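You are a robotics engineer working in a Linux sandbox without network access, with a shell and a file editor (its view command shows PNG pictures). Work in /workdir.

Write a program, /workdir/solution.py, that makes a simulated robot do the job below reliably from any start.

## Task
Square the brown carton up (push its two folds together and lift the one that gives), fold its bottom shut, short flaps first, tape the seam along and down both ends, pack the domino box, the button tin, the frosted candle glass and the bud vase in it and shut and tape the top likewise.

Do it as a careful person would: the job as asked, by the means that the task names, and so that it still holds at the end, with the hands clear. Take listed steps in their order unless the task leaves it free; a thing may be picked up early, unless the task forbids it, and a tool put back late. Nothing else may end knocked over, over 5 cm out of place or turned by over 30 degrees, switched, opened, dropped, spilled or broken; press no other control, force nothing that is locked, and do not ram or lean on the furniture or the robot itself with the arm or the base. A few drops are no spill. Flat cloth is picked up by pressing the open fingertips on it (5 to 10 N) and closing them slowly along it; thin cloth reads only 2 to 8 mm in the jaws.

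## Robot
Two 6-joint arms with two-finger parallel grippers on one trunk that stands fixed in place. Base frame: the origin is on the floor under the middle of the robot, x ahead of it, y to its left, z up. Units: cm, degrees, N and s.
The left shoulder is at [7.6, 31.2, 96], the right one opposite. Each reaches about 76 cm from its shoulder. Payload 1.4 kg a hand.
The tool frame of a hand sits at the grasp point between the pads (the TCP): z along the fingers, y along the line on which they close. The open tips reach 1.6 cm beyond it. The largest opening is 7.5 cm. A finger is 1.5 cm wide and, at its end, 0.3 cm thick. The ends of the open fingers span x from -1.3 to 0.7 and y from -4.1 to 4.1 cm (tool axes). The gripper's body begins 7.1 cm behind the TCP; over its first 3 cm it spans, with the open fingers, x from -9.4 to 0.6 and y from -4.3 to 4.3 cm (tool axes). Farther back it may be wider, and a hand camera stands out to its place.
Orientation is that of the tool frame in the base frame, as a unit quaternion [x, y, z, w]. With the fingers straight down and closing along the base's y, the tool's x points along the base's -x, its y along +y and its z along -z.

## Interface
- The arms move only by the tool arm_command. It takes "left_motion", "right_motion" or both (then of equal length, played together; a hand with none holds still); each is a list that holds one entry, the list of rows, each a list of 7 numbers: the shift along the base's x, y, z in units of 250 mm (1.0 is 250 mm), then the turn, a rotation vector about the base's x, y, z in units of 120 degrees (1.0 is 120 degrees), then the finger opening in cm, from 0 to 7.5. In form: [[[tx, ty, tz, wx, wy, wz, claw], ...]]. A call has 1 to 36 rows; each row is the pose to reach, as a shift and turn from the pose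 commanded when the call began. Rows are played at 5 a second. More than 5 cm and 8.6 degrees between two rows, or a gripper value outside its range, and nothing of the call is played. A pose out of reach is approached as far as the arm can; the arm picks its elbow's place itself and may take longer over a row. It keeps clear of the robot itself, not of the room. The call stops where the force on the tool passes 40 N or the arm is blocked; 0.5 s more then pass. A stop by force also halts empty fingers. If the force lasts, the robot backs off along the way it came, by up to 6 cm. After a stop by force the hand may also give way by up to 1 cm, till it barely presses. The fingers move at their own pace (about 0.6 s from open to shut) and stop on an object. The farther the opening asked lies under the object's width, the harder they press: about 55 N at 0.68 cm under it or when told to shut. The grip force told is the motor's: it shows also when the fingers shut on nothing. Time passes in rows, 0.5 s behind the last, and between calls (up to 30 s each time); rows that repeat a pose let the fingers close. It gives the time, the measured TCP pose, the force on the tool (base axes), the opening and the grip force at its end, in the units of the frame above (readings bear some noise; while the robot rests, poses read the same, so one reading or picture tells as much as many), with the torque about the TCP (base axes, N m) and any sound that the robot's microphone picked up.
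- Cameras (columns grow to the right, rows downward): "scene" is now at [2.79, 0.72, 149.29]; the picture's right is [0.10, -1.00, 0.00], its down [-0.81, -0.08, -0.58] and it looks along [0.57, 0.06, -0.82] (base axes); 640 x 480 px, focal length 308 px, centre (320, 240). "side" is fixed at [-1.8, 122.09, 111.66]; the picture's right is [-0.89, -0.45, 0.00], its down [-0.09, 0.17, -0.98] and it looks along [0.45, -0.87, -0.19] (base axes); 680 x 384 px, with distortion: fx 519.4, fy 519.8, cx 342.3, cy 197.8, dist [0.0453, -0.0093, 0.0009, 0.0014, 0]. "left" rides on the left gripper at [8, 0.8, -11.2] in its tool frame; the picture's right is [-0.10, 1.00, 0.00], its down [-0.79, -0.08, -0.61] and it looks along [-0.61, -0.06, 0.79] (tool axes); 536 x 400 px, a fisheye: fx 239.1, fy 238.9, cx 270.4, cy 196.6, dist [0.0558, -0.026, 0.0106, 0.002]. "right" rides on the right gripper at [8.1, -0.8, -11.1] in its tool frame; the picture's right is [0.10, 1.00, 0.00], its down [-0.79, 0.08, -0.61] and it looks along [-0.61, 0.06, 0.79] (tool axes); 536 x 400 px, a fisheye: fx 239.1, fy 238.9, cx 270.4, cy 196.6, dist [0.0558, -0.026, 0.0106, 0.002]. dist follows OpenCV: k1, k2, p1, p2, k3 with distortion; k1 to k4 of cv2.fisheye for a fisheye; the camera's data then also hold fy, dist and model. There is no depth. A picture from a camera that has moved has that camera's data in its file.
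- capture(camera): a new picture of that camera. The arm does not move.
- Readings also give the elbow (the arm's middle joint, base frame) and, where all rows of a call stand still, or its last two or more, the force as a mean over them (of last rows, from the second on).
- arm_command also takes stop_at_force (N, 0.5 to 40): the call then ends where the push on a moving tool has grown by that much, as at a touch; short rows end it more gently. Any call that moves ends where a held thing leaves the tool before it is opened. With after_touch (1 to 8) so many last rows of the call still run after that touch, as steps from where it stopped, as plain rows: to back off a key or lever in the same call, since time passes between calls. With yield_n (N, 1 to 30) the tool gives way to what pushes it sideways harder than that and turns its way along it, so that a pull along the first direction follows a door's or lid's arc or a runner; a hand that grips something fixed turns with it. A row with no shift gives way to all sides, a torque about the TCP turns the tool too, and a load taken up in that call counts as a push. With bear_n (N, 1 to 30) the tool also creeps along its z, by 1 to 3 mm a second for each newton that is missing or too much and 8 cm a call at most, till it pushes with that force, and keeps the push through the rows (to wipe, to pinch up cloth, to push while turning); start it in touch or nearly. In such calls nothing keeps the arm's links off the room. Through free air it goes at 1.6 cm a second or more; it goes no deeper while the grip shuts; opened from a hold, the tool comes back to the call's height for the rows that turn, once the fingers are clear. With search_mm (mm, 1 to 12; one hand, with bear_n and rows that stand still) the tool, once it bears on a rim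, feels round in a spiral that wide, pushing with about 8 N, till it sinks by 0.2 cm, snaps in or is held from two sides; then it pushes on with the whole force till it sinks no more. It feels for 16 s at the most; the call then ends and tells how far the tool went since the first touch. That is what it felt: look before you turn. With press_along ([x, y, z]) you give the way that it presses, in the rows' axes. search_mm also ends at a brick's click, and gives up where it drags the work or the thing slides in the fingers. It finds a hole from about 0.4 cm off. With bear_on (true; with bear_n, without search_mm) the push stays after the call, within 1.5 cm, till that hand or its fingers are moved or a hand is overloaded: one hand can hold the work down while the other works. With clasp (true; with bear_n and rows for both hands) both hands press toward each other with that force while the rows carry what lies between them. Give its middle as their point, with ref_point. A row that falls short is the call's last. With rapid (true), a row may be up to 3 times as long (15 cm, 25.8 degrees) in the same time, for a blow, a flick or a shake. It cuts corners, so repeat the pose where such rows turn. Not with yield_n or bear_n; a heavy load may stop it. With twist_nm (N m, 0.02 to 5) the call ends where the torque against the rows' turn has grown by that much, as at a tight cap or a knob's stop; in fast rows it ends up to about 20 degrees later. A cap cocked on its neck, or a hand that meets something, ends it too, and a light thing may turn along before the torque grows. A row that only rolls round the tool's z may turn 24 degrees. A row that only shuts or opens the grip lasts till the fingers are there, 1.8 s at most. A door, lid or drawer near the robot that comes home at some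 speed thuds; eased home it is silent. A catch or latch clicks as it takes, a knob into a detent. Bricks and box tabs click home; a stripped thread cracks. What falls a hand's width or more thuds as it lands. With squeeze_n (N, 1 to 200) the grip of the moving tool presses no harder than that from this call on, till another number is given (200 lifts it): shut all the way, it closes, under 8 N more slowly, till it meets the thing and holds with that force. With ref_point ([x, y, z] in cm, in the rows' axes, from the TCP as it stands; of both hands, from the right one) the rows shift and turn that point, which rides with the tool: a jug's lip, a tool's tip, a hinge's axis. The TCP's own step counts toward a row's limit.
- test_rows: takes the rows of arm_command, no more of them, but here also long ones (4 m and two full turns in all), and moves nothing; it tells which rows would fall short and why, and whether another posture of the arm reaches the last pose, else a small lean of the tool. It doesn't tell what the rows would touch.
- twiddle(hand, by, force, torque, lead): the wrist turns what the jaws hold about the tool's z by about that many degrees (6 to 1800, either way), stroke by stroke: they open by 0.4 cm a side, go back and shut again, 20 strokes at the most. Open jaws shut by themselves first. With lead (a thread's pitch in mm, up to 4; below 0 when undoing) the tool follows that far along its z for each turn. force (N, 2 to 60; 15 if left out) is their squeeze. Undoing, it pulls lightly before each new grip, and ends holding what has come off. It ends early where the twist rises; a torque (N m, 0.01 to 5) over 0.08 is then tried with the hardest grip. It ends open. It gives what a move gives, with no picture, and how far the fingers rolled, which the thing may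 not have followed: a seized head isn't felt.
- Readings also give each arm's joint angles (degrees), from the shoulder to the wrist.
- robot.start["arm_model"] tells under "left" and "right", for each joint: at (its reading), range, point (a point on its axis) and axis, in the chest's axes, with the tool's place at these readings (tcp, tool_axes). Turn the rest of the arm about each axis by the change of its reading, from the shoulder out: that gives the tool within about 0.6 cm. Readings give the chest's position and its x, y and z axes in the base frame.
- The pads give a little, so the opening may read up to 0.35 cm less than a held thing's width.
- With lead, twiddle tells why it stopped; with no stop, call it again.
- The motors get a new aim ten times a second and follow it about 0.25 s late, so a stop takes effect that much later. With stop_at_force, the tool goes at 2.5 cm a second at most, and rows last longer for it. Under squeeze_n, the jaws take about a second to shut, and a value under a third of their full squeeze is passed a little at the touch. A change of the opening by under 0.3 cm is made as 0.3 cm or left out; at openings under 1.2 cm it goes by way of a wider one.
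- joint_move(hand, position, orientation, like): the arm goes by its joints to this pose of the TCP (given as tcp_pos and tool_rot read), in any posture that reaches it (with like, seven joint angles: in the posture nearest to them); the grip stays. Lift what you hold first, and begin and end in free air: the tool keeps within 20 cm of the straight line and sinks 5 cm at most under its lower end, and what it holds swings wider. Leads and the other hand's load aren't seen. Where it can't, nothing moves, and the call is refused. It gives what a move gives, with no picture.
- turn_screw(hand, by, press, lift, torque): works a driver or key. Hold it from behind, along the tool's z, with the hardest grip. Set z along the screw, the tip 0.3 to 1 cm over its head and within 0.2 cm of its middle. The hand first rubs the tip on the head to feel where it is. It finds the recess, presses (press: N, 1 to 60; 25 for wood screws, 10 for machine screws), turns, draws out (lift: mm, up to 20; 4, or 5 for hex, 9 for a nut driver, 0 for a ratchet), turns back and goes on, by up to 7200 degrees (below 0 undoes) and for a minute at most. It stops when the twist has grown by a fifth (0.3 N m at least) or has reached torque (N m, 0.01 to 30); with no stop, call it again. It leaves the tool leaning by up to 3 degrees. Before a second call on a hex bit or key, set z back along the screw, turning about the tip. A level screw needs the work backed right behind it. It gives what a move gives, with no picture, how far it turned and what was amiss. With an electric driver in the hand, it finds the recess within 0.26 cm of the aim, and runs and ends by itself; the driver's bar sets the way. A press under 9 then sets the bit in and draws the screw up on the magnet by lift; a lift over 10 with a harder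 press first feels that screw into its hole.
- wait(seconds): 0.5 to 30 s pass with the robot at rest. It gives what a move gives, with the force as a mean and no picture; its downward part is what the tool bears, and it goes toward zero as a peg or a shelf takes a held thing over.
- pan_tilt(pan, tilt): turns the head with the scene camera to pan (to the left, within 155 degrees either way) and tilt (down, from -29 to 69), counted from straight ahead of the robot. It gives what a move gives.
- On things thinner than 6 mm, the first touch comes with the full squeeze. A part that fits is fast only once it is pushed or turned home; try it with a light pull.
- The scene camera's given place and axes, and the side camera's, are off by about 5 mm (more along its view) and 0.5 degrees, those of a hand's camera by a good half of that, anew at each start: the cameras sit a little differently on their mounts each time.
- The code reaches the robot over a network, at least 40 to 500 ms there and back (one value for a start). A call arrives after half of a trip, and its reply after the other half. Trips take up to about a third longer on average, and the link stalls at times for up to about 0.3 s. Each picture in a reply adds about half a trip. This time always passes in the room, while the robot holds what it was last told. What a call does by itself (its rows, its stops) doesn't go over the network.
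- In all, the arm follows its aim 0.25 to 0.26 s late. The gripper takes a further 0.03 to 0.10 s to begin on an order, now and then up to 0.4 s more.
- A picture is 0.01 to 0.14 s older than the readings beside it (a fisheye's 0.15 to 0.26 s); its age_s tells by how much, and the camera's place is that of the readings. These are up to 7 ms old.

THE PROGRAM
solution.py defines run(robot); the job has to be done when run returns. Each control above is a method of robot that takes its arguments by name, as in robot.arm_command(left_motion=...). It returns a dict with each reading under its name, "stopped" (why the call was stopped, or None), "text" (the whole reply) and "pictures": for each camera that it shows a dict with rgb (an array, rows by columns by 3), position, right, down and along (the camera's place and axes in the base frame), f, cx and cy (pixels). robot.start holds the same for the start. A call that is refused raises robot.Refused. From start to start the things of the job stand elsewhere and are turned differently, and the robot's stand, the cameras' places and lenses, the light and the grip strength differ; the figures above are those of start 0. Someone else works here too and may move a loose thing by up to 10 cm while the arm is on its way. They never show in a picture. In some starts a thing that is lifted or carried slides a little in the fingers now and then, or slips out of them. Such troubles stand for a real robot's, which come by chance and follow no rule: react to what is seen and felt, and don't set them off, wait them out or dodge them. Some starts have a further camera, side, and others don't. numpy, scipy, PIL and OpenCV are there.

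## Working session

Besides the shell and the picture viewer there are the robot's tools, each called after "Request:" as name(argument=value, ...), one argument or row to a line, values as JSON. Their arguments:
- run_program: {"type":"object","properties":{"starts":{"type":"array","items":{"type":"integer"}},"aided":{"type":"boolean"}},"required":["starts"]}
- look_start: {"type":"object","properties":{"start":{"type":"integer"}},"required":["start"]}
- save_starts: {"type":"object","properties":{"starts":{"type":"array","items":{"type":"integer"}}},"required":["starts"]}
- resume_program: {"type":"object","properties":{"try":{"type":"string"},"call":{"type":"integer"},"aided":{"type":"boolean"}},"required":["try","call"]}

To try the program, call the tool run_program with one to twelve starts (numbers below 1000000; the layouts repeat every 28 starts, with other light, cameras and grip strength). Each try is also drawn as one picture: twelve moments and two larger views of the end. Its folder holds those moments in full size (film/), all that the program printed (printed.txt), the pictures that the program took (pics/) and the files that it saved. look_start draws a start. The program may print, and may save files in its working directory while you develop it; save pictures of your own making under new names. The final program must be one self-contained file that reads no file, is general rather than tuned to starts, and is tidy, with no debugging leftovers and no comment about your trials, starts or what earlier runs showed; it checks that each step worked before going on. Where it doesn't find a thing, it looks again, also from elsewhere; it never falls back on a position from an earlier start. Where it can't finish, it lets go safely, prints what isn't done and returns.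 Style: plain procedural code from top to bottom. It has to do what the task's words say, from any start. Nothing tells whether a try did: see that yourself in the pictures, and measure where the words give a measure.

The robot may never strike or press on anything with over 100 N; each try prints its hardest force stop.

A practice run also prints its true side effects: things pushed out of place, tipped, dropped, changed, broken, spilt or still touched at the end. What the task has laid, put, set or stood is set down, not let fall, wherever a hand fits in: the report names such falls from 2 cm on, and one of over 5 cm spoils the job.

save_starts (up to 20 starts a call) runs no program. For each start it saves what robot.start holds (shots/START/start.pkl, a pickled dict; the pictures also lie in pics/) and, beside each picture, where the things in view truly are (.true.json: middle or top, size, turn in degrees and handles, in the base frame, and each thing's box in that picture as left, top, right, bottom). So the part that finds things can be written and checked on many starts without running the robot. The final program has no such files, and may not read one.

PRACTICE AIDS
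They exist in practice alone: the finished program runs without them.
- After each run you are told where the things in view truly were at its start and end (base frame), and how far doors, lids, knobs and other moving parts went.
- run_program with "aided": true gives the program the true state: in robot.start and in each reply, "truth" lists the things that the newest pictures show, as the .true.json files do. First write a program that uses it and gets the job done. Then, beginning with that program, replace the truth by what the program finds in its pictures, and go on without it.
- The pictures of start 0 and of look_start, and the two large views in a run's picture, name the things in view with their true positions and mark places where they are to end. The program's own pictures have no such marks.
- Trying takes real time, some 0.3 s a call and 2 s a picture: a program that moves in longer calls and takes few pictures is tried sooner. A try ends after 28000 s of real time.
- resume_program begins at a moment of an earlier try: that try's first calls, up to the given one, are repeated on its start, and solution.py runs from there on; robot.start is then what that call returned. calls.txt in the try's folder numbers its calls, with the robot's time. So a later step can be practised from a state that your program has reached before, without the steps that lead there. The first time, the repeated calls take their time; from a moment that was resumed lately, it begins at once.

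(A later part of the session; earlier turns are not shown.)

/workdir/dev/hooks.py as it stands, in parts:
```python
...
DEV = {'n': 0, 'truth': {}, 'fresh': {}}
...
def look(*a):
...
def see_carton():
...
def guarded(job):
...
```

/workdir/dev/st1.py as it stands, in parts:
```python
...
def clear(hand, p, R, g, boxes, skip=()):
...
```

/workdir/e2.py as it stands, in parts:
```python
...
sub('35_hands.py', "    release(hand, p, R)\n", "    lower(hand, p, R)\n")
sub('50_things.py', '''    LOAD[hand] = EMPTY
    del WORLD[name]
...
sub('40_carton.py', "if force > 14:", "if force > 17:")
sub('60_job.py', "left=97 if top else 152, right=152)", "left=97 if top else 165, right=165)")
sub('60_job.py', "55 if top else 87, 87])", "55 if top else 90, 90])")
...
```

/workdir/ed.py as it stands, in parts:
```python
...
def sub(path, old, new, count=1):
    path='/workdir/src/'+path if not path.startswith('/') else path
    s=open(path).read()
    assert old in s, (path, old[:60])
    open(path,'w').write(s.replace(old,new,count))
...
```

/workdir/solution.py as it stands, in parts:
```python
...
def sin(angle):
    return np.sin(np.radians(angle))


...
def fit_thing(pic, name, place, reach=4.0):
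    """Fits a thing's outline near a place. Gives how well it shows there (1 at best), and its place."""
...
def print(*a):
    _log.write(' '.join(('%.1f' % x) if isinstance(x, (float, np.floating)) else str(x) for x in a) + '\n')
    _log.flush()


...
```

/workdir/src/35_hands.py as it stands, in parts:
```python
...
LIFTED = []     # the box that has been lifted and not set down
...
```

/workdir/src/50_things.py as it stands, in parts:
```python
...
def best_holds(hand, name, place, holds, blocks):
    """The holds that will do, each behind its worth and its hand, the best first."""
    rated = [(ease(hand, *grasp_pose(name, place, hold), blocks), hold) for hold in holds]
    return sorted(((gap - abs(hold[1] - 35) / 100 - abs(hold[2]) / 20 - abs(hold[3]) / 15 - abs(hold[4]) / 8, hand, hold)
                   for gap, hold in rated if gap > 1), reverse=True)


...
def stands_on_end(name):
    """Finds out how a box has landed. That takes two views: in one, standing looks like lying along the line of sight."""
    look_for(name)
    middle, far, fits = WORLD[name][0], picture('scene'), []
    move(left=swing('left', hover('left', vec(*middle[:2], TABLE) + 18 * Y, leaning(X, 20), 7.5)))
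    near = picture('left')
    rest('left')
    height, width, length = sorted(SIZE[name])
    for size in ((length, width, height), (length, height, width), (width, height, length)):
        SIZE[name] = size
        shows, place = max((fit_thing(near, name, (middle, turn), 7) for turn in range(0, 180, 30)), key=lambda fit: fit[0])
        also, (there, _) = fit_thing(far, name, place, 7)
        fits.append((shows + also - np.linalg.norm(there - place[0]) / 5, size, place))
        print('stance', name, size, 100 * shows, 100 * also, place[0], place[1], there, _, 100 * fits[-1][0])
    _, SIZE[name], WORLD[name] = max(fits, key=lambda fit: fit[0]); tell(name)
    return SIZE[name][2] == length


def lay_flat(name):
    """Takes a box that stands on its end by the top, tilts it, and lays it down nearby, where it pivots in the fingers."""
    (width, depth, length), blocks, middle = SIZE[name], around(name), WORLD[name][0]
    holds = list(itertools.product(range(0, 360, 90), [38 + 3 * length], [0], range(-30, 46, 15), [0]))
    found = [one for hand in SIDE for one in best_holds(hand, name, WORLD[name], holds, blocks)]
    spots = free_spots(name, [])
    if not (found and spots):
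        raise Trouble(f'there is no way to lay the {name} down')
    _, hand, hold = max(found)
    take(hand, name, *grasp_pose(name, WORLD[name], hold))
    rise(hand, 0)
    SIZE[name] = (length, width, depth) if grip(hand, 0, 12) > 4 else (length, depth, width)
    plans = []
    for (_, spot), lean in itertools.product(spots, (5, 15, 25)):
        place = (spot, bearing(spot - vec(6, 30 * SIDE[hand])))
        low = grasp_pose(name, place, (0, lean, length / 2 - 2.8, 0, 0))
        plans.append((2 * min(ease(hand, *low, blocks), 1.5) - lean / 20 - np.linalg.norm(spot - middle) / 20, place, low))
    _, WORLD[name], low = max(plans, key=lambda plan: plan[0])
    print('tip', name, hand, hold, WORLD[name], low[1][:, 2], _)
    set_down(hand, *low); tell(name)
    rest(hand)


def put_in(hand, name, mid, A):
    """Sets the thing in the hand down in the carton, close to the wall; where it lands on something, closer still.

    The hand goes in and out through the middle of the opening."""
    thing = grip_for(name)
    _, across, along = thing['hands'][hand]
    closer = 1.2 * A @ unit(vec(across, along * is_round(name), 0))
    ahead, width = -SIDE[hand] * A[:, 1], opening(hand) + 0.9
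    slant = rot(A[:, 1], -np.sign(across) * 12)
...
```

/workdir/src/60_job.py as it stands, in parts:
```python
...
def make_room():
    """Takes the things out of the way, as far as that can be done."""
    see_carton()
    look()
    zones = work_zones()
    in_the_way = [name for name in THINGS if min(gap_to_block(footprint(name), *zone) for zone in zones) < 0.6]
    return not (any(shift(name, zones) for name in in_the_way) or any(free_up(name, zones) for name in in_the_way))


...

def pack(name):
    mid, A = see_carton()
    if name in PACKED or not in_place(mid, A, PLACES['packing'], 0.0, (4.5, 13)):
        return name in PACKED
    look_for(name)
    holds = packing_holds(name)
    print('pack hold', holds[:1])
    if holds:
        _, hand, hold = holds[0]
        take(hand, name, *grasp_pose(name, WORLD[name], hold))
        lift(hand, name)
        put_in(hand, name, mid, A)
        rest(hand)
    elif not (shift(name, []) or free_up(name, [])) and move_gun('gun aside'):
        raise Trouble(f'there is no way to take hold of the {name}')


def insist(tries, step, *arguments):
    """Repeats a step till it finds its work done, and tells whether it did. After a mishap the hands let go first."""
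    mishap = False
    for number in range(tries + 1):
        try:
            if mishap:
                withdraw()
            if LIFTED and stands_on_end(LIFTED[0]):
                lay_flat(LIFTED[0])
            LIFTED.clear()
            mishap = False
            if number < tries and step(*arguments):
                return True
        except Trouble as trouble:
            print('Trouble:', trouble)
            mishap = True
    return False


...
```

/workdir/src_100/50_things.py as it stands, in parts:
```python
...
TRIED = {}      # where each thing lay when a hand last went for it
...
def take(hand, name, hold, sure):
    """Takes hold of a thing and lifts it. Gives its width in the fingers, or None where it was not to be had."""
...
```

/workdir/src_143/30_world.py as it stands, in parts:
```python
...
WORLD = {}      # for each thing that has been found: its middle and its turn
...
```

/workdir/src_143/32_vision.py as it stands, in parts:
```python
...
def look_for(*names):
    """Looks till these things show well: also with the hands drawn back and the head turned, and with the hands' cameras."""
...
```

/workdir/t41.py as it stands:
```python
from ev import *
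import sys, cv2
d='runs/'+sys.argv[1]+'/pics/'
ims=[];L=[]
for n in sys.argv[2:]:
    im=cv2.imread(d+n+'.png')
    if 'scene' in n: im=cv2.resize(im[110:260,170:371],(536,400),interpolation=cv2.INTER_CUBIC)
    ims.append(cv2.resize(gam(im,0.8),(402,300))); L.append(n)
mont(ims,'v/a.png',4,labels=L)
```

Request:
run_program(
  starts=[20,22,24,25],
  aided=true,
)

```text
start 20: the program ran to its end; ended at 284 s after 179 calls; force stops 0; side effects: none; picture: runs/145_start20/film.png
truly, at the start (base frame, cm): brown carton middle [48.6, -13.8, 74.2], turned -81.0 degrees; domino box middle [56.6, 27.9, 75.7], turned -8.0 degrees; brown carton inside top [44.2, -14.5, 81.8], turned -81.0 degrees; button tin middle [58.5, 14.8, 75.7], turned -2.0 degrees; frosted candle glass middle [64.7, 5.1, 77.2], turned -133.0 degrees; bud vase middle [69.9, -25.3, 77.6], turned -152.0 degrees; brown carton front bottom flap middle [39.8, -15.2, 74.2], turned to 0.0 degrees (shut 90.0, open 0.0); brown carton left bottom flap middle [39.6, -11.7, 74.8], turned to 0.0 degrees (shut 90.0, open 0.0); brown carton back bottom flap middle [42.2, -30.0, 75.1], turned to 0.0 degrees (shut 90.0, open 0.0); brown carton left wall middle [48.0, -10.3, 74.8], turned to 2.0 degrees (shut 90.0, open 0.0); short shaker middle [42.5, 30.0, 76.7], turned -101.0 degrees; brown carton back wall middle [51.0, -28.6, 75.1], turned to 178.0 degrees (shut 90.0, open 0.0); brown carton left top flap middle [56.4, -9.0, 74.8], turned to 0.0 degrees (shut 90.0, open 0.0); brown carton front top flap middle [57.3, -12.4, 74.2], turned to 0.0 degrees (shut 90.0, open 0.0); brown carton back top flap middle [59.7, -27.2, 75.1], turned to 0.0 degrees (shut 90.0, open 0.0);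 tall shaker middle [46.5, 16.0, 78.7], turned -81.0 degrees
truly, at the end (base frame, cm): brown carton middle [48.6, -13.8, 74.2], turned -81.0 degrees; domino box middle [52.7, 37.9, 76.5], turned 12.0 degrees; brown carton inside top [44.2, -14.5, 81.8], turned -81.0 degrees; button tin middle [58.5, 14.8, 75.7], turned -2.0 degrees; frosted candle glass middle [64.7, 5.1, 77.2], turned -133.0 degrees; bud vase middle [69.9, -25.3, 77.6], turned -152.0 degrees; short shaker middle [42.5, 30.0, 76.7], turned -101.0 degrees; brown carton back bottom flap middle [42.2, -30.0, 75.1], turned to 0.0 degrees (shut 90.0, open 0.0); tall shaker middle [46.5, 16.0, 78.7], turned -81.0 degrees; brown carton back wall middle [51.0, -28.6, 75.1], turned to 178.0 degrees (shut 90.0, open 0.0); red tape gun middle [54.9, -50.8, 76.9], turned 6.0 degrees; brown carton front bottom flap middle [39.8, -15.2, 74.2], turned to 0.0 degrees (shut 90.0, open 0.0)
truly, parts that move: brown carton front bottom flap turns from 90 (shut) to 0 (open) degrees: 0 at the start, 0 to 0 on the way, 0 at the end; brown carton left bottom flap turns from 90 (shut) to 0 (open) degrees: 0 at the start, 0 to 0 on the way, 0 at the end; brown carton back bottom flap turns from 90 (shut) to 0 (open) degrees: 0 at the start, 0 to 0 on the way, 0 at the end; brown carton left wall turns from 90 (shut) to 0 (open) degrees: 2 at the start, 2 to 2 on the way, 2 at the end; brown carton back wall turns from 90 (shut) to 0 (open) degrees: 178 at the start, 178 to 178 on the way, 178 at the end; brown carton left top flap turns from 90 (shut) to 0 (open) degrees: 0 at the start, 0 to 0 on the way, 0 at the end; brown carton front top flap turns from 90 (shut) to 0 (open) degrees: 0 at the start, 0 to 0 on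 the way, 0 at the end; brown carton back top flap turns from 90 (shut) to 0 (open) degrees: 0 at the start, 0 to 0 on the way, 0 at the end

start 22: the program ran to its end; ended at 423 s after 298 calls; force stops 0; side effects: none; picture: runs/145_start22/film.png
truly, at the start (base frame, cm): domino box middle [54.4, 31.1, 75.7], turned -58.0 degrees; brown carton inside top [33.4, -1.6, 81.8], turned -114.0 degrees; button tin middle [54.2, 14.6, 75.7], turned -144.0 degrees; frosted candle glass middle [55.0, -20.2, 77.2], turned -23.0 degrees; bud vase middle [46.9, -23.5, 77.6], turned 163.0 degrees; tall shaker middle [31.5, 26.0, 78.7], turned -81.0 degrees; brown carton left bottom flap middle [31.1, 3.3, 74.8], turned to 0.0 degrees (shut 90.0, open 0.0); brown carton front bottom flap middle [29.3, 0.2, 74.2], turned to 0.0 degrees (shut 90.0, open 0.0); brown carton left wall middle [38.9, -0.2, 74.8], turned to 2.0 degrees (shut 90.0, open 0.0); red tape gun middle [39.9, -40.8, 76.9], turned 6.0 degrees; brown carton left top flap middle [46.7, -3.6, 74.8], turned to 0.0 degrees (shut 90.0, open 0.0); brown carton front top flap middle [45.6, -7.0, 74.2], turned to 0.0 degrees (shut 90.0, open 0.0); brown carton right top flap middle [37.8, -23.7, 74.4], turned to -0.0 degrees (shut 90.0, open 0.0); brown carton back bottom flap middle [23.3, -13.5, 75.1], turned to 0.0 degrees (shut 90.0, open 0.0); short shaker middle [27.5, 40.0, 76.7], turned -101.0 degrees; brown carton right wall middle [30.0, -20.3, 74.4], turned to 2.0 degrees (shut 90.0, open 0.0)
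truly, at the end (base frame, cm): brown carton middle [37.5, -3.4, 74.2], turned -114.0 degrees; domino box middle [55.9, 29.9, 76.5], turned -178.0 degrees; brown carton inside top [33.4, -1.6, 81.8], turned -114.0 degrees; button tin middle [51.1, 14.8, 76.6], turned -18.0 degrees; frosted candle glass middle [55.0, -20.2, 77.2], turned -23.0 degrees; bud vase middle [46.9, -23.5, 77.6], turned 163.0 degrees; short shaker middle [27.5, 40.0, 76.7], turned -101.0 degrees; tall shaker middle [31.5, 26.0, 78.7], turned -81.0 degrees; red tape gun middle [39.9, -40.8, 76.9], turned 6.0 degrees; brown carton right top flap middle [37.8, -23.7, 74.4], turned to -0.0 degrees (shut 90.0, open 0.0); brown carton right wall middle [30.0, -20.3, 74.4], turned to 2.0 degrees (shut 90.0, open 0.0); brown carton back top flap middle [39.5, -20.7, 75.1], turned to 0.0 degrees (shut 90.0, open 0.0); brown carton back wall middle [31.4, -17.1, 75.1], turned to 178.0 degrees (shut 90.0, open 0.0); brown carton right bottom flap middle [22.2, -16.9, 74.4], turned to -0.0 degrees (shut 90.0, open 0.0); brown carton back bottom flap middle [23.3, -13.5, 75.1], turned to 0.0 degrees (shut 90.0, open 0.0)
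truly, parts that move: brown carton left bottom flap turns from 90 (shut) to 0 (open) degrees: 0 at the start, 0 to 0 on the way, 0 at the end; brown carton front bottom flap turns from 90 (shut) to 0 (open) degrees: 0 at the start, 0 to 0 on the way, 0 at the end; brown carton left wall turns from 90 (shut) to 0 (open) degrees: 2 at the start, 2 to 2 on the way, 2 at the end; brown carton left top flap turns from 90 (shut) to 0 (open) degrees: 0 at the start, 0 to 0 on the way, 0 at the end; brown carton front top flap turns from 90 (shut) to 0 (open) degrees: 0 at the start, 0 to 0 on the way, 0 at the end; brown carton right top flap turns from 90 (shut) to 0 (open) degrees: -0 at the start, -0 to -0 on the way, -0 at the end; brown carton back bottom flap turns from 90 (shut) to 0 (open) degrees: 0 at the start, 0 to 0 on the way, 0 at the end; brown carton right wall turns from 90 (shut) to 0 (open) degrees: 2 at the start, 2 to 2 on the way, 2 at the end

start 24: the program ran to its end; ended at 424 s after 305 calls; force stops 0; side effects: none; picture: runs/145_start24/film.png
truly, at the start (base frame, cm): brown carton middle [40.6, -2.0, 74.2], turned -92.0 degrees; domino box middle [59.4, 44.1, 75.7], turned 19.0 degrees; brown carton inside top [36.1, -1.8, 81.8], turned -92.0 degrees; button tin middle [53.4, 25.0, 75.7], turned -127.0 degrees; frosted candle glass middle [56.3, -10.8, 77.2], turned 169.0 degrees; bud vase middle [64.1, -27.6, 77.6], turned 114.0 degrees; short shaker middle [27.5, 40.0, 76.7], turned -101.0 degrees; red tape gun middle [39.9, -40.8, 76.9], turned 6.0 degrees; tall shaker middle [31.5, 26.0, 78.7], turned -81.0 degrees; brown carton right bottom flap middle [31.5, -20.1, 74.4], turned to -0.0 degrees (shut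 90.0, open 0.0); brown carton back bottom flap middle [31.2, -16.6, 75.1], turned to 0.0 degrees (shut 90.0, open 0.0); brown carton back wall middle [40.1, -16.9, 75.1], turned to 178.0 degrees (shut 90.0, open 0.0); brown carton back top flap middle [49.0, -17.2, 75.1], turned to 0.0 degrees (shut 90.0, open 0.0)
truly, at the end (base frame, cm): brown carton middle [40.6, -2.0, 74.2], turned -92.0 degrees; domino box middle [54.5, 43.2, 75.7], turned 17.0 degrees; brown carton inside top [36.1, -1.8, 81.8], turned -92.0 degrees; button tin middle [53.4, 25.3, 76.6], turned 0.0 degrees; frosted candle glass middle [56.3, -10.8, 77.2], turned 169.0 degrees; bud vase middle [64.1, -27.6, 77.6], turned 114.0 degrees; short shaker middle [27.5, 40.0, 76.7], turned -101.0 degrees; tall shaker middle [31.5, 26.0, 78.7], turned -81.0 degrees; red tape gun middle [39.9, -40.8, 76.9], turned 6.0 degrees; brown carton back bottom flap middle [31.2, -16.6, 75.1], turned to 0.0 degrees (shut 90.0, open 0.0); brown carton back wall middle [40.1, -16.9, 75.1], turned to 178.0 degrees (shut 90.0, open 0.0)
truly, parts that move: brown carton right bottom flap turns from 90 (shut) to 0 (open) degrees: -0 at the start, -0 to -0 on the way, -0 at the end; brown carton back bottom flap turns from 90 (shut) to 0 (open) degrees: 0 at the start, 0 to 0 on the way, 0 at the end; brown carton back wall turns from 90 (shut) to 0 (open) degrees: 178 at the start, 178 to 178 on the way, 178 at the end; brown carton back top flap turns from 90 (shut) to 0 (open) degrees: 0 at the start, 0 to 0 on the way, 0 at the end; brown carton left bottom flap turns from 90 (shut) to 0 (open) degrees: 0 at the start, 0 to 0 on the way, 0 at the end; brown carton left wall turns from 90 (shut) to 0 (open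) degrees: 2 at the start, 2 to 2 on the way, 2 at the end; brown carton left top flap turns from 90 (shut) to 0 (open) degrees: 0 at the start, 0 to 0 on the way, 0 at the end; brown carton front bottom flap turns from 90 (shut) to 0 (open) degrees: 0 at the start, 0 to 0 on the way, 0 at the end

start 25: the program ran to its end; ended at 419 s after 295 calls; force stops 0; side effects: spice short4 was pushed out of place; sold dominoes was dropped, not set down; domino box was let fall 7 cm into its place; picture: runs/145_start25/film.png
truly, at the start (base frame, cm): brown carton middle [50.1, -3.2, 74.2], turned -80.0 degrees; domino box middle [65.6, 23.6, 75.7], turned 105.0 degrees; brown carton inside top [45.7, -4.0, 81.8], turned -80.0 degrees; button tin middle [52.6, 40.2, 75.7], turned 147.0 degrees; frosted candle glass middle [63.8, -30.5, 77.2], turned -110.0 degrees; bud vase middle [41.0, -33.1, 77.6], turned 114.0 degrees; brown carton back bottom flap middle [43.9, -19.5, 75.1], turned to 0.0 degrees (shut 90.0, open 0.0); brown carton front bottom flap middle [41.3, -4.7, 74.2], turned to 0.0 degrees (shut 90.0, open 0.0); brown carton left bottom flap middle [41.1, -1.2, 74.8], turned to 0.0 degrees (shut 90.0, open 0.0); short shaker middle [42.5, 35.0, 76.7], turned -101.0 degrees; brown carton back wall middle [52.6, -18.0, 75.1], turned to 178.0 degrees (shut 90.0, open 0.0); brown carton left wall middle [49.5, 0.3, 74.8], turned to 2.0 degrees (shut 90.0, open 0.0); tall shaker middle [46.5, 21.0, 78.7], turned -81.0 degrees; brown carton back top flap middle [61.4, -16.5, 75.1], turned to 0.0 degrees (shut 90.0, open 0.0); brown carton front top flap middle [58.8, -1.7, 74.2], turned to 0.0 degrees (shut 90.0, open 0.0); brown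 carton left top flap middle [57.8, 1.7, 74.8], turned to 0.0 degrees (shut 90.0, open 0.0)
truly, at the end (base frame, cm): brown carton middle [50.1, -3.2, 74.2], turned -80.0 degrees; domino box middle [69.8, 21.8, 75.7], turned 163.0 degrees; brown carton inside top [45.7, -4.0, 81.8], turned -80.0 degrees; button tin middle [50.9, 40.5, 75.7], turned -162.0 degrees; frosted candle glass middle [63.8, -30.5, 77.2], turned -110.0 degrees; bud vase middle [41.0, -33.1, 77.6], turned 114.0 degrees; short shaker middle [42.4, 33.8, 76.7], turned -39.0 degrees; tall shaker middle [46.5, 21.0, 78.7], turned -81.0 degrees; brown carton back bottom flap middle [43.9, -19.5, 75.1], turned to 0.0 degrees (shut 90.0, open 0.0); red tape gun middle [54.9, -45.8, 76.9], turned 6.0 degrees
truly, parts that move: brown carton back bottom flap turns from 90 (shut) to 0 (open) degrees: 0 at the start, 0 to 0 on the way, 0 at the end; brown carton front bottom flap turns from 90 (shut) to 0 (open) degrees: 0 at the start, 0 to 0 on the way, 0 at the end; brown carton left bottom flap turns from 90 (shut) to 0 (open) degrees: 0 at the start, 0 to 0 on the way, 0 at the end; brown carton back wall turns from 90 (shut) to 0 (open) degrees: 178 at the start, 178 to 178 on the way, 178 at the end; brown carton left wall turns from 90 (shut) to 0 (open) degrees: 2 at the start, 2 to 2 on the way, 2 at the end; brown carton back top flap turns from 90 (shut) to 0 (open) degrees: 0 at the start, 0 to 0 on the way, 0 at the end; brown carton front top flap turns from 90 (shut) to 0 (open) degrees: 0 at the start, 0 to 0 on the way, 0 at the end; brown carton left top flap turns from 90 (shut) to 0 (open) degrees: 0 at the start, 0 to 0 on the way, 0 at the end
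```

```bash
cd /workdir && for s in 20 22 24 25; do echo == $s; grep -v "wait\|capture\|    look " runs/145_start$s/log.txt | grep -A 9 "^tip" | grep -v "hand sees" | cut -c1-190; grep "RESULT\|Trouble\|NO HOLD\|Error" runs/145_start$s/log.txt; done
```

```text
== 20
tip domino box left (180, 71.0, 0, 15, 0) (array([51., 38.]), np.float64(10.08059798754232)) [ 0.1  0.  -1. ] 2.2
#105 t=183 | L [53.2 38.4 85. ] e[-0.4 -0.  -0.4] r[0. 1. 0.] F[ 0. -0.  1.] g3.36  
#106 t=184 | L [53.6 38.5 80.3] e[-0.   0.1 -0.1] r[ 0. -0.  0.] F[-0. -0.  1.] g3.36  
#107 t=186 | L [54.2 38.7 76.8] e[0.5 0.2 0.7] r[ 1. -1.  1.] F[-0. -0. -2.] g3.36  
#108 t=187 | L [53.8 38.7 76.7] e[0.2 0.2 0.3] r[ 1. -0.  1.] F[-0. -0. -1.] g3.36  
#109 t=188 | L [53.7 38.6 76.7] e[0.1 0.1 0.3] r[ 0. -0.  0.] F[ 0. -0. -1.] g7.49  
#110 t=189 | L [53.7 38.5 79.5] e[0.  0.1 0. ] r[0. 0. 0.] F[ 0. -0. -0.] g7.49  
#111 t=192 | L [ 44.4  36.6 100.4] e[-0.4 -0.3 -0.6] r[-0.  2.  1.] F[0. 0. 2.] g7.49  
    domino box c=[51.6, 37.5, 76.5] y=10.0 t=90
#112 t=193 | L [ 30.  42. 106.] e[-0.  0. -0.] r[0. 0. 1.] F[ 0. -0.  0.] g7.49  
RESULT False (11.0, 3.4, 5.0)
NO HOLD button tin
RESULT False (8.5, 5.2, 3.4)
RESULT False (11.0, 3.4, 5.0)
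NO HOLD button tin
RESULT False (8.5, 5.2, 3.4)
== 22
tip domino box left (0, 71.0, 0, 0, 0) (array([51., 30.]), np.float64(0.0)) [ 0.1  0.  -1. ] 2.5
#122 t=192 | L [53.4 30.2 85.5] e[-0.3  0.2  0.1] r[0. 0. 0.] F[-0. -0. -0.] g3.33  
#123 t=193 | L [53.7 30.2 80.9] e[0.  0.2 0.5] r[ 0. -1.  0.] F[-0. -0. -1.] g3.33  
#124 t=195 | L [54.1 30.2 77. ] e[0.4 0.2 0.9] r[ 0. -1.  0.] F[-0. -0. -3.] g3.36  
#125 t=196 | L [53.8 30.2 77.3] e[0.1 0.2 0.6] r[ 0. -0.  0.] F[ 0. -0. -2.] g3.33  
#126 t=197 | L [53.7 30.2 77.7] e[0.  0.2 1. ] r[0. 0. 0.] F[ 1. -0. -3.] g7.49  
#127 t=198 | L [53.5 30.2 79.1] e[-0.2  0.2 -0.7] r[0. 1. 0.] F[ 0. -0.  2.] g7.49  
#128 t=200 | L [ 44.6  30.2 101.2] e[-0.1  0.2  0.2] r[0. 0. 0.] F[ 0. -0. -1.] g7.49  
    domino box c=[51.5, 29.3, 76.5] y=179.0 t=90
#129 t=202 | L [ 29.8  42.1 106.2] e[-0.2  0.1  0.2] r[ 1. -0.  1.] F[ 0. -0. -1.] g7.49  
--
tip button tin left (180, 63.5, 0, 0, 0) (array([51., 16.]), np.float64(-17.281498371816642)) [ 0.1 -0.  -1. ] 2.3
#285 t=405 | L [52.2 15.5 85.3] e[-0.2 -0.1 -0.1] r[ 0.  0. -0.] F[0. 0. 0.] g3.39  
#286 t=406 | L [52.6 15.2 80.6] e[ 0.2 -0.4  0.2] r[-0. -1. -0.] F[-0.  0. -0.] g3.39  
#287 t=408 | L [52.8 15.2 76.9] e[ 0.4 -0.4  0.8] r[-1. -1. -1.] F[-0.  0. -2.] g3.39  
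#288 t=409 | L [52.3 15.4 77. ] e[-0.1 -0.2  0.3] r[-0.  0. -0.] F[ 0.  0. -1.] g3.39  
#289 t=411 | L [52.1 15.5 77. ] e[-0.2 -0.1  0.4] r[-0.  1. -0.] F[ 1.  0. -1.] g7.46  
#290 t=412 | L [52.2 15.6 79.3] e[-0.2  0.  -0.3] r[-0.  1. -0.] F[0. 0. 1.] g7.46  
#291 t=414 | L [ 42.9  19.  100.8] e[ 0.1  0.4 -0.2] r[ 0.  0. -0.] F[-0. -0.  1.] g7.46  
    button tin c=[51.1, 14.8, 76.6] y=-18.0 t=88
#292 t=416 | L [ 30.2  42.2 106.1] e[0.2 0.2 0.1] r[ 0. -0.  0.] F[-0. -0. -0.] g7.46  
RESULT False (11.0, 3.4, 5.0)
RESULT False (8.5, 5.2, 3.4)
RESULT False (11.0, 3.4, 5.0)
RESULT False (8.5, 3.4, 5.2)
== 24
tip domino box left (270, 71.0, 0, 0, 0) (array([51., 42.]), np.float64(14.931417178137554)) [ 0.1  0.  -1. ] 2.3
#122 t=188 | L [53.3 42.8 85.4] e[-0.3  0.1  0. ] r[ 0.  0. -0.] F[-0. -0.  0.] g4.91  
#123 t=189 | L [53.8 43.  81.6] e[0.2 0.3 1.2] r[ 0. -1. -0.] F[ 0. -0. -3.] g4.91  
#124 t=191 | L [54.6 43.2 77.1] e[1.  0.5 1. ] r[ 1. -2.  0.] F[-1. -1. -2.] g4.93  
#125 t=192 | L [53.8 43.  77.2] e[0.2 0.3 0.4] r[ 1. -0.  0.] F[ 0. -0. -1.] g4.91  
#126 t=194 | L [53.5 43.  77.2] e[-0.1  0.3  0.3] r[1. 0. 0.] F[ 0. -0. -1.] g7.50  
#127 t=195 | L [53.3 42.8 79.7] e[-0.3  0.1 -0.2] r[0. 1. 0.] F[ 0. -0.  0.] g7.50  
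#128 t=198 | L [ 43.9  40.3 101. ] e[-0.   0.2  0. ] r[-0. -0. -0.] F[ 0.  0. -0.] g7.50  
    domino box c=[51.0, 41.9, 75.7] y=15.0 t=0
#129 t=200 | L [ 30.2  42.2 106.4] e[0.2 0.2 0.4] r[ 1. -1.  1.] F[ 0. -0. -2.] g7.50  
--
tip button tin left (180, 63.5, 0, 0, 0) (array([53., 26.]), np.float64(-4.864514437760526)) [ 0.1 -0.  -1. ] 2.6
#203 t=298 | L [54.4 25.8 85.3] e[-0.1 -0.1 -0.1] r[0. 1. 0.] F[0. 0. 0.] g3.38  
#204 t=299 | L [54.6 25.7 80.6] e[ 0.1 -0.2  0.2] r[-0. -0.  0.] F[-0.  0. -1.] g3.38  
#205 t=301 | L [55.1 25.6 76.8] e[ 0.7 -0.3  0.7] r[-1. -2.  0.] F[-0.  0. -2.] g3.40  
#206 t=302 | L [54.5 25.7 76.6] e[ 0.1 -0.2  0.1] r[-0. -0.  0.] F[ 0.  0. -0.] g3.38  
#207 t=304 | L [54.2 25.7 76.7] e[-0.3 -0.2  0.2] r[-0.  1.  0.] F[ 0.  0. -1.] g7.46  
#208 t=305 | L [54.4 25.7 79.1] e[-0.1 -0.2 -0.4] r[-0.  0.  0.] F[0. 0. 1.] g7.46  
#209 t=307 | L [ 45.5  26.6 101.1] e[ 0.  -0.   0.1] r[ 0. -1.  1.] F[-0. -0. -0.] g7.46  
    button tin c=[52.6, 25.1, 76.6] y=-5.0 t=88
#210 t=309 | L [ 30.2  42.  106.1] e[0.2 0.  0.1] r[ 0. -0.  1.] F[-0. -0. -0.] g7.46  
RESULT False (11.0, 5.0, 3.4)
RESULT False (8.5, 3.4, 5.2)
RESULT False (11.0, 5.0, 3.4)
RESULT False (8.5, 3.4, 5.2)
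== 25
tip domino box left (270, 71.0, 0, 0, 0) (array([57., 26.]), np.float64(-4.484606009544626)) [ 0.3 -0.  -1. ] 1.7
#116 t=186 | L [59.7 25.7 85.1] e[ 0.  -0.1 -0.3] r[ 0. -0.  0.] F[-1.  0.  1.] g5.38  
#117 t=187 | L [60.  25.7 80.6] e[ 0.4 -0.1  0.2] r[ 0. -1.  0.] F[-0. -0. -0.] g5.38  
#118 t=189 | L [60.4 25.6 78.8] e[ 0.7 -0.2  2.7] r[-0. -2.  0.] F[ 2. -0. -7.] g4.94  
#119 t=190 | L [59.7 25.6 79.4] e[ 0.1 -0.2  0.9] r[ 0. -0.  0.] F[ 1. -0. -3.] g4.92  
#120 t=192 | L [59.7 25.7 79.4] e[-0.  -0.1  0.9] r[ 0. -0.  0.] F[ 1. -0. -3.] g7.50  
#121 t=193 | L [59.6 25.6 80.8] e[-0.1 -0.2 -0.8] r[0. 0. 0.] F[-1.  0.  2.] g7.50  
#122 t=195 | L [ 49.9  26.6 100.9] e[ 0.2  0.1 -0.1] r[ 0. -0.  1.] F[-0. -0.  0.] g7.50  
    domino box c=[58.3, 26.2, 75.7] y=176.0 t=0
#123 t=198 | L [ 30.3  41.9 106.3] e[ 0.3 -0.1  0.3] r[ 1. -0.  1.] F[ 0. -0. -2.] g7.50  
--
tip button tin left (270, 63.5, 0, 0, 0) (array([51., 40.]), np.float64(12.528807709151511)) [ 0.1  0.  -1. ] 2.7
#190 t=280 | L [51.9 40.4 85.3] e[-0.5  0.1 -0.1] r[0. 1. 0.] F[ 1. -0.  0.] g5.12  
#191 t=281 | L [52.4 40.6 80.3] e[ 0.   0.2 -0.1] r[0. 0. 0.] F[ 0. -0.  0.] g5.12  
#192 t=283 | L [53.  40.6 77. ] e[0.6 0.3 0.9] r[ 1. -2.  1.] F[-0. -0. -3.] g5.12  
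#193 t=284 | L [52.3 40.4 77.2] e[-0.1  0.1  0.4] r[0. 0. 1.] F[ 0. -0. -1.] g5.11  
#194 t=285 | L [52.3 40.4 77.3] e[-0.1  0.1  0.5] r[0. 0. 1.] F[ 0. -0. -2.] g7.50  
#195 t=286 | L [52.2 40.3 79.3] e[-0.2  0.  -0.5] r[0. 1. 1.] F[ 0. -0.  1.] g7.50  
#196 t=288 | L [ 44.5  38.3 101.1] e[-0.1 -0.2  0.1] r[-0. -0.  1.] F[-0.  0. -0.] g7.50  
    button tin c=[50.7, 40.4, 75.7] y=-169.0 t=0
#197 t=290 | L [ 29.8  41.9 106.4] e[-0.2 -0.1  0.4] r[ 0. -0.  1.] F[ 1.  0. -3.] g7.50  
Trouble: the domino box is not where it was
RESULT False (11.0, 5.0, 3.4)
RESULT False (8.5, 5.2, 3.4)
Trouble in standing stopped in row 2 (left hand): the held thing left the tool; the commanded pose is now the measured one
RESULT False (11.0, 5.0, 3.4)
Trouble in standing stopped in row 10 (left hand): the arm was blocked (hand on something outside); the commanded pose is now the measured one
RESULT False (8.5, 5.2, 3.4)
```

```bash
cd /workdir && ./py t47.py 145_start25 'short shaker' 200 300 | awk '{print $1,$5,$6,$7,$8}' | uniq -f1; grep -n "MARK\|blocked" runs/145_start25/log.txt | tail -8 | cut -c1-120
cat > e_tmp.py <<'EOF'
from ed import *
sub('60_job.py', """            if LIFTED and stands_on_end(LIFTED[0]):
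                lay_flat(LIFTED[0])
            LIFTED.clear()
""", "")
sub('50_things.py', "def put_in(hand, name, mid, A):", '''def after_slip():
    """Sees to it that a box that has slipped from the fingers lies again."""
    if LIFTED and stands_on_end(LIFTED[0]):
        lay_flat(LIFTED[0])
    LIFTED.clear()


def put_in(hand, name, mid, A):''')
sub('50_things.py', "fits.append((shows + also - np.linalg.norm(there - place[0]) / 5, size, place))", "fits.append((shows + also - np.linalg.norm(there - place[0]) / 5 + 0.15 * (size[2] == height), size, place))")
sub('50_things.py', "[38 + 3 * length], [0]", "(52, 38 + 3 * length), [0]")
sub('50_things.py', """    found = [one for hand in SIDE for one in best_holds(hand, name, WORLD[name], holds, blocks)]
""", """    found = [(worth + hold[1] / 15 + (hold[0] in (90, 270)), hand, hold)
             for hand in SIDE for worth, _, hold in best_holds(hand, name, WORLD[name], holds, blocks)]
""")
sub('60_job.py', '''as far as that can be done."""
    see_carton()
    look()''', '''as far as that can be done."""
    after_slip()
    see_carton()
    look()''')
sub('60_job.py', '''as far as that can be done."""
    look_for(name)''', '''as far as that can be done."""
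    after_slip()
    look_for(name)''')
sub('60_job.py', '''def pack(name):
''', '''def pack(name):
    after_slip()
''')
EOF
python e_tmp.py
cat > dev/m21.py <<'EOF'

_db = dev_begin
def dev_begin(robot):
    _db(robot)
    LIFTED[:] = ['domino box']
    DEV['last'] = 18
run = guarded(run)
EOF
python build.py dev/m21.py 142_start227 432 && echo ok
```

```text
200 [54.5, 84.5, 76.7] 0.0
203 [42.5, 35.0, 76.7] -101.0
239 [54.5, 84.5, 76.7] 0.0
248 [42.5, 35.0, 76.7] -101.0
249 [42.4, 33.8, 76.7] -39.0
273 [54.5, 84.5, 76.7] 0.0
274 [42.4, 33.8, 76.7] -39.0
275 [54.5, 84.5, 76.7] 0.0
282 [42.4, 33.8, 76.7] -39.0
286 [54.5, 84.5, 76.7] 0.0
289 [42.4, 33.8, 76.7] -39.0
292 [54.5, 84.5, 76.7] 0.0
295 [42.4, 33.8, 76.7] -39.0
282:MARK STAND domino box 203 t=296
311:MARK LAY domino box 225 t=332
323:MARK CHECK domino box 231 t=339
336:MARK STAND button tin 237 t=345
382:#273 t=385 | L [50.2 40.1 81.4] e[-0.   0.2  0.8] r[ 1. -1.  0.] F[ 5.  1. -3.] g5.09 stopped in row 10 (left hand):
383:Trouble in standing stopped in row 10 (left hand): the arm was blocked (hand on something outside); the commanded po
394:MARK LAY button tin 283 t=406
406:MARK CHECK button tin 289 t=412
ok
```

Request:
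resume_program(
  try="142_start227",
  call=432,
  aided=true,
)

```text
start 227: the program ran to its end; ended at 902 s after 91 calls; force stops 0; side effects: none; picture: runs/146_start227/film.png
truly, at the start (base frame, cm): brown carton middle [34.5, 5.5, 74.2], turned -90.0 degrees; domino box middle [55.8, 20.7, 75.7], turned -171.0 degrees; brown carton inside top [30.0, 5.5, 81.8], turned -90.0 degrees; button tin middle [54.7, 30.5, 75.7], turned 125.0 degrees; frosted candle glass middle [54.8, -4.5, 77.2], turned -79.0 degrees; bud vase middle [51.6, -26.7, 77.6], turned -38.0 degrees; red tape gun middle [39.9, -40.8, 76.9], turned 6.0 degrees; short shaker middle [27.5, 40.0, 76.7], turned -101.0 degrees; tall shaker middle [31.5, 26.0, 78.7], turned -81.0 degrees; brown carton right bottom flap middle [26.0, -13.0, 74.4], turned to -0.0 degrees (shut 90.0, open 0.0); brown carton right wall middle [34.5, -13.0, 74.4], turned to 2.0 degrees (shut 90.0, open 0.0); brown carton back bottom flap middle [25.6, -9.5, 75.1], turned to 0.0 degrees (shut 90.0, open 0.0); brown carton right top flap middle [43.0, -13.0, 74.4], turned to -0.0 degrees (shut 90.0, open 0.0); brown carton back wall middle [34.5, -9.5, 75.1], turned to 178.0 degrees (shut 90.0, open 0.0); brown carton back top flap middle [43.4, -9.5, 75.1], turned to 0.0 degrees (shut 90.0, open 0.0)
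truly, at the end (base frame, cm): brown carton middle [35.4, -4.2, 79.2], turned 88.0 degrees; domino box middle [46.7, -6.9, 76.4], turned 88.0 degrees; brown carton inside top [43.1, -4.5, 74.8], turned 88.0 degrees; button tin middle [39.6, -5.4, 76.3], turned 91.0 degrees; frosted candle glass middle [64.8, -41.4, 77.2], turned 150.0 degrees; bud vase middle [67.2, -31.9, 77.6], turned -130.0 degrees; short shaker middle [27.5, 40.0, 76.7], turned -101.0 degrees; red tape gun middle [36.3, -43.7, 76.9], turned 29.0 degrees; tall shaker middle [31.5, 26.0, 78.7], turned -81.0 degrees; brown carton left top flap middle [42.7, -15.5, 87.7], turned to -1.5 degrees (shut 90.0, open 0.0); brown carton left wall middle [42.7, -15.4, 79.2], turned to 87.8 degrees (shut 90.0, open 0.0); brown carton right top flap middle [43.4, 6.9, 87.7], turned to 1.2 degrees (shut 90.0, open 0.0); brown carton front top flap middle [35.3, -4.2, 88.1], turned to -0.5 degrees (shut 90.0, open 0.0)
truly, parts that move: brown carton right bottom flap turns from 90 (shut) to 0 (open) degrees: -0 at the start, -0 to 157.3 on the way, 89.9 at the end; brown carton right wall turns from 90 (shut) to 0 (open) degrees: 2 at the start, 2 to 125.6 on the way, 87.8 at the end; brown carton back bottom flap turns from 90 (shut) to 0 (open) degrees: 0 at the start, -6.3 to 90.4 on the way, 90.2 at the end; brown carton right top flap turns from 90 (shut) to 0 (open) degrees: -0 at the start, -0 to 1.3 on the way, 1.2 at the end; brown carton back wall turns from 90 (shut) to 0 (open) degrees: 178 at the start, 54.4 to 178 on the way, 92.2 at the end; brown carton back top flap turns from 90 (shut) to 0 (open) degrees: 0 at the start, -0.8 to 8.2 on the way, 0.9 at the end; brown carton left wall turns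 from 90 (shut) to 0 (open) degrees: 2 at the start, 2 to 125.6 on the way, 87.8 at the end; brown carton left top flap turns from 90 (shut) to 0 (open) degrees: 0 at the start, -5.5 to 0.9 on the way, -1.5 at the end
pack t=780: the domino box is not where it was
SystemError: stop
```

```bash
cd /workdir && d=$(ls -d runs/146*); grep -v "wait\|capture\|^#\|wall\|    see" $d/log.txt | cut -c1-170
```

```text
MARK 17 pack domino box 432 t=764
    look box [2.4, 2.6] 32; tin [-0.9, 0.1] 2; vase [-0.4, 0.5]; glass [-0.5, 0.6]; tall [-0.5, -0.0] -2; short [-0.6, 0.0] -0; gun [-0.1, 0.3] 2
stance domino box (11.0, 5.0, 3.4) 56.2 66.6 [64.9 43.2] 159.8 [63.9 46.2] 214.5 74.6
stance domino box (11.0, 3.4, 5.0) 60.4 33.1 [64.2 43. ] 147.0 [63.  45.4] 205.5 39.9
stance domino box (5.0, 3.4, 11.0) 61.3 62.8 [60.5 44.5] 135.0 [60.3 43.5] 123.0 103.7
    domino box c=[61.4, 43.6, 79.5] y=-176.0 t=90
hand sees domino box 2.0 [1.9 0.  0. ] 6.0 [ 0.4 -0.6  0.5]
hand sees domino box 1.8 [1.6 0.  0. ] 6.0 [ 0.4 -0.6  0.4]
either domino box (5.0, 3.4, 11.0) 0.0 0.0
either domino box (5.0, 3.4, 11.0) 0.0 0.0
    look box UNSEEN [-0.9, 0.9] -49; tin UNSEEN [-0.9, 0.1] 2; vase UNSEEN [-0.4, 0.5]; glass UNSEEN [-0.5, 0.6]; tall UNSEEN [-0.5, -0.0] -2; short UNSEEN [-0.6, 0.0] -0
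IN pack:1959 after_slip:1706
Trouble: the domino box is not where it was
MARK 17 pack domino box 448 t=788
    look box [-1.2, -0.2] -61; tin [-0.9, 0.0] -1; vase [-0.4, 0.5]; glass [-0.5, 0.6]; tall [-0.5, 0.1] -2; short [-0.6, 0.0] -0; gun [-0.0, 0.4] 0
stance domino box (11.0, 5.0, 3.4) 60.2 66.9 [64.8 43.5] 163.5 [63.7 46. ] 214.5 87.4
stance domino box (11.0, 3.4, 5.0) 61.3 34.6 [64.3 43.3] 153.0 [63.1 45.5] 207.0 45.8
stance domino box (5.0, 3.4, 11.0) 56.4 62.0 [60.5 44.3] 126.0 [60.4 43.6] 123.8 104.3
    domino box c=[61.4, 43.6, 79.5] y=-176.0 t=90
hand sees domino box 1.1 [1.4 0.  0. ] -24.8 [ 0.4 -0.6  0.3]
hand sees domino box 1.1 [1.4 0.  0. ] -23.2 [ 0.4 -0.6  0.3]
width domino box 48.2
    domino box c=[61.3, 44.1, 79.5] y=30.0 t=90
tip domino box left (270, 71.0, 0, 0, 0) (array([51., 44.]), np.float64(17.281498371816642)) [ 0.1  0.  -1. ] 2.3
    domino box c=[51.3, 43.9, 75.7] y=-163.0 t=0
    look box [-1.3, -0.1] 0; tin [-0.9, 0.1] 0; vase [-0.4, 0.5]; glass [-0.5, 0.6]; tall [-0.5, -0.0] -2; short [-0.6, 0.0] -0; gun [-0.0, 0.4] 2
pack hold [(np.float64(1.649696247834302), 'left', (180, 24, 1.8, 0, 0))]
hand sees domino box 6.0 [0.9 0.4 0. ] 0.0 [0.5 0.3 0.5]
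hand sees domino box 6.1 [0.9 0.6 0. ] 3.0 [0.4 0.5 0.5]
width domino box 47.0
    domino box c=[51.3, 43.9, 75.7] y=-163.0 t=0
lifted domino box 14647 14891 101.7
    domino box c=[43.9, -6.8, 92.7] y=88.0 t=11
    domino box c=[47.0, -6.8, 79.9] y=89.0 t=12
    domino box c=[47.5, -7.3, 76.9] y=88.0 t=13
    domino box c=[47.2, -6.8, 76.4] y=88.0 t=3
MARK 17 pack domino box 497 t=864
MARK 18 pack button tin 498 t=864
    look tin [-0.9, 0.1] 2; vase [-0.4, 0.5]; glass [-0.5, 0.6]; tall [-0.5, 0.1] -2; short [-0.6, 0.0] -0; gun [-0.1, 0.4] 1
pack hold [(np.float64(1.5915915356480497), 'left', (180, 20, 2.0, 0, 0))]
hand sees button tin 6.3 [0.6 0.1 0. ] -1.5 [0.5 0.2 0.1]
hand sees button tin 6.5 [0.6 0.2 0. ] 0.0 [0.6 0.2 0.1]
width button tin 51.8
    button tin c=[54.6, 30.5, 75.7] y=125.0 t=0
lifted button tin 14695 14516 98.8
    button tin c=[42.1, -5.9, 93.2] y=89.0 t=20
    button tin c=[39.8, -5.1, 79.2] y=89.0 t=13
    button tin c=[39.8, -5.4, 77.0] y=89.0 t=13
    button tin c=[39.6, -5.4, 76.3] y=91.0 t=3
MARK 18 pack button tin 522 t=901
Traceback (most recent call last):
  File "solution.py", line 2231, in run
    job(robot)
    ~~~^^^^^^^
  File "solution.py", line 2012, in run
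    while work and (insist(*work[0][1:]) or work[0][2] is prepare):
                    ~~~~~~^^^^^^^^^^^^^^
  File "solution.py", line 2211, in insist
    raise SystemError('stop')
SystemError: stop

END 523 t=901
```

```bash
cd /workdir && ls runs/146_start227/pics | grep png | head -20 | tr '\n' ' '; ./py t41.py 146_start227 $(ls runs/146_start227/pics | grep "left.png" | sed -n 2,9p | sed 's/.png//')
```

```text
480_scene.png 481_scene.png 484_left.png 488_left.png 491_left.png 493_left.png 496_scene.png 497_scene.png 500_left.png 504_left.png 507_left.png 521_scene.png 522_scene.png 525_left.png 528_left.png 532_left.png 537_left.png 545_scene.png 546_scene.png 547_scene.png 
```

View /workdir/v/a.png

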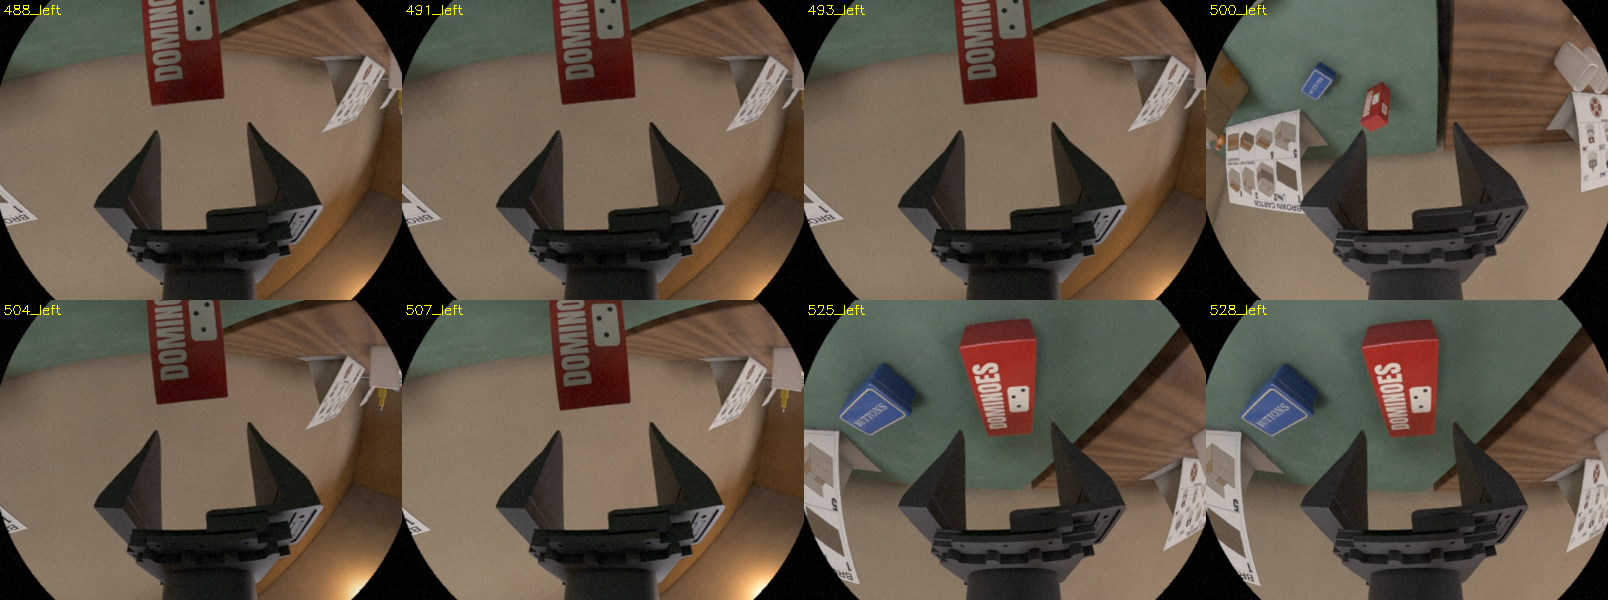

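```bash
cd /workdir && cat > e_tmp.py <<'EOF'
from ed import *
sub('50_things.py', """        shows, place = max((fit_thing(near, name, (middle, turn), 7) for turn in range(0, 180, 30)), key=lambda fit: fit[0])
        also, (there, _) = fit_thing(far, name, place, 7)
        fits.append((shows + also - np.linalg.norm(there - place[0]) / 5 + 0.15 * (size[2] == height), size, place))
        print('stance', name, size, 100 * shows, 100 * also, place[0], place[1], there, _, 100 * fits[-1][0])
""", """        shows, place = max((fit_thing(near, name, (middle, turn), 7) for turn in range(0, 180, 30)), key=lambda fit: fit[0])
        also, (there, turn) = fit_thing(far, name, place, 7)
        apart = np.linalg.norm(there - place[0]) + (size[0] - size[1]) / 2 * abs(sin(turn - place[1]))
        fits.append((shows + also - apart / 5 + 0.15 * (size[2] == height), size, place))
        print('stance', name, size, 100 * shows, 100 * also, place[0], place[1], there, turn, 100 * fits[-1][0])
""")
sub('50_things.py', """    _, hand, hold = max(found)
    take(""", """    (_, hand, hold), TRIED[name] = max(found), middle
    take(""")
EOF
python e_tmp.py; python build.py final && python unused.py solution.py; sed -n '/^def stands_on_end/,/^def put_in/p' solution.py; diff final_143.py solution.py | grep -c '^[<>]'; python build.py dev/m21.py 142_start227 432
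```

```text
unused def run
long lines [(463, 140), (531, 138), (618, 138), (1534, 137), (1754, 138), (1911, 143)]
def stands_on_end(name):
    """Finds out how a box has landed. That takes two views: in one, standing looks like lying along the line of sight."""
    look_for(name)
    middle, far, fits = WORLD[name][0], picture('scene'), []
    move(left=swing('left', hover('left', vec(*middle[:2], TABLE) + 18 * Y, leaning(X, 20), 7.5)))
    near = picture('left')
    rest('left')
    height, width, length = sorted(SIZE[name])
    for size in ((length, width, height), (length, height, width), (width, height, length)):
        SIZE[name] = size
        shows, place = max((fit_thing(near, name, (middle, turn), 7) for turn in range(0, 180, 30)), key=lambda fit: fit[0])
        also, (there, turn) = fit_thing(far, name, place, 7)
        apart = np.linalg.norm(there - place[0]) + (size[0] - size[1]) / 2 * abs(sin(turn - place[1]))
        fits.append((shows + also - apart / 5 + 0.15 * (size[2] == height), size, place))
    _, SIZE[name], WORLD[name] = max(fits, key=lambda fit: fit[0])
    return SIZE[name][2] == length


def lay_flat(name):
    """Takes a box that stands on its end by the top, tilts it, and lays it down nearby, where it pivots in the fingers."""
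    (width, depth, length), blocks, middle = SIZE[name], around(name), WORLD[name][0]
    holds = list(itertools.product(range(0, 360, 90), (52, 38 + 3 * length), [0], range(-30, 46, 15), [0]))
    found = [(worth + hold[1] / 15 + (hold[0] in (90, 270)), hand, hold)
             for hand in SIDE for worth, _, hold in best_holds(hand, name, WORLD[name], holds, blocks)]
    spots = free_spots(name, [])
    if not (found and spots):
        raise Trouble(f'there is no way to lay the {name} down')
    (_, hand, hold), TRIED[name] = max(found), middle
    take(hand, name, *grasp_pose(name, WORLD[name], hold))
    rise(hand, 0)
    SIZE[name] = (length, width, depth) if grip(hand, 0, 12) > 4 else (length, depth, width)
    plans = []
    for (_, spot), lean in itertools.product(spots, (5, 15, 25)):
        place = (spot, bearing(spot - vec(6, 30 * SIDE[hand])))
        low = grasp_pose(name, place, (0, lean, length / 2 - 2.8, 0, 0))
        plans.append((2 * min(ease(hand, *low, blocks), 1.5) - lean / 20 - np.linalg.norm(spot - middle) / 20, place, low))
    _, WORLD[name], low = max(plans, key=lambda plan: plan[0])
    set_down(hand, *low)
    rest(hand)


def after_slip():
    """Sees to it that a box that has slipped from the fingers lies again."""
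    if LIFTED and stands_on_end(LIFTED[0]):
        lay_flat(LIFTED[0])
    LIFTED.clear()


def put_in(hand, name, mid, A):
58
```

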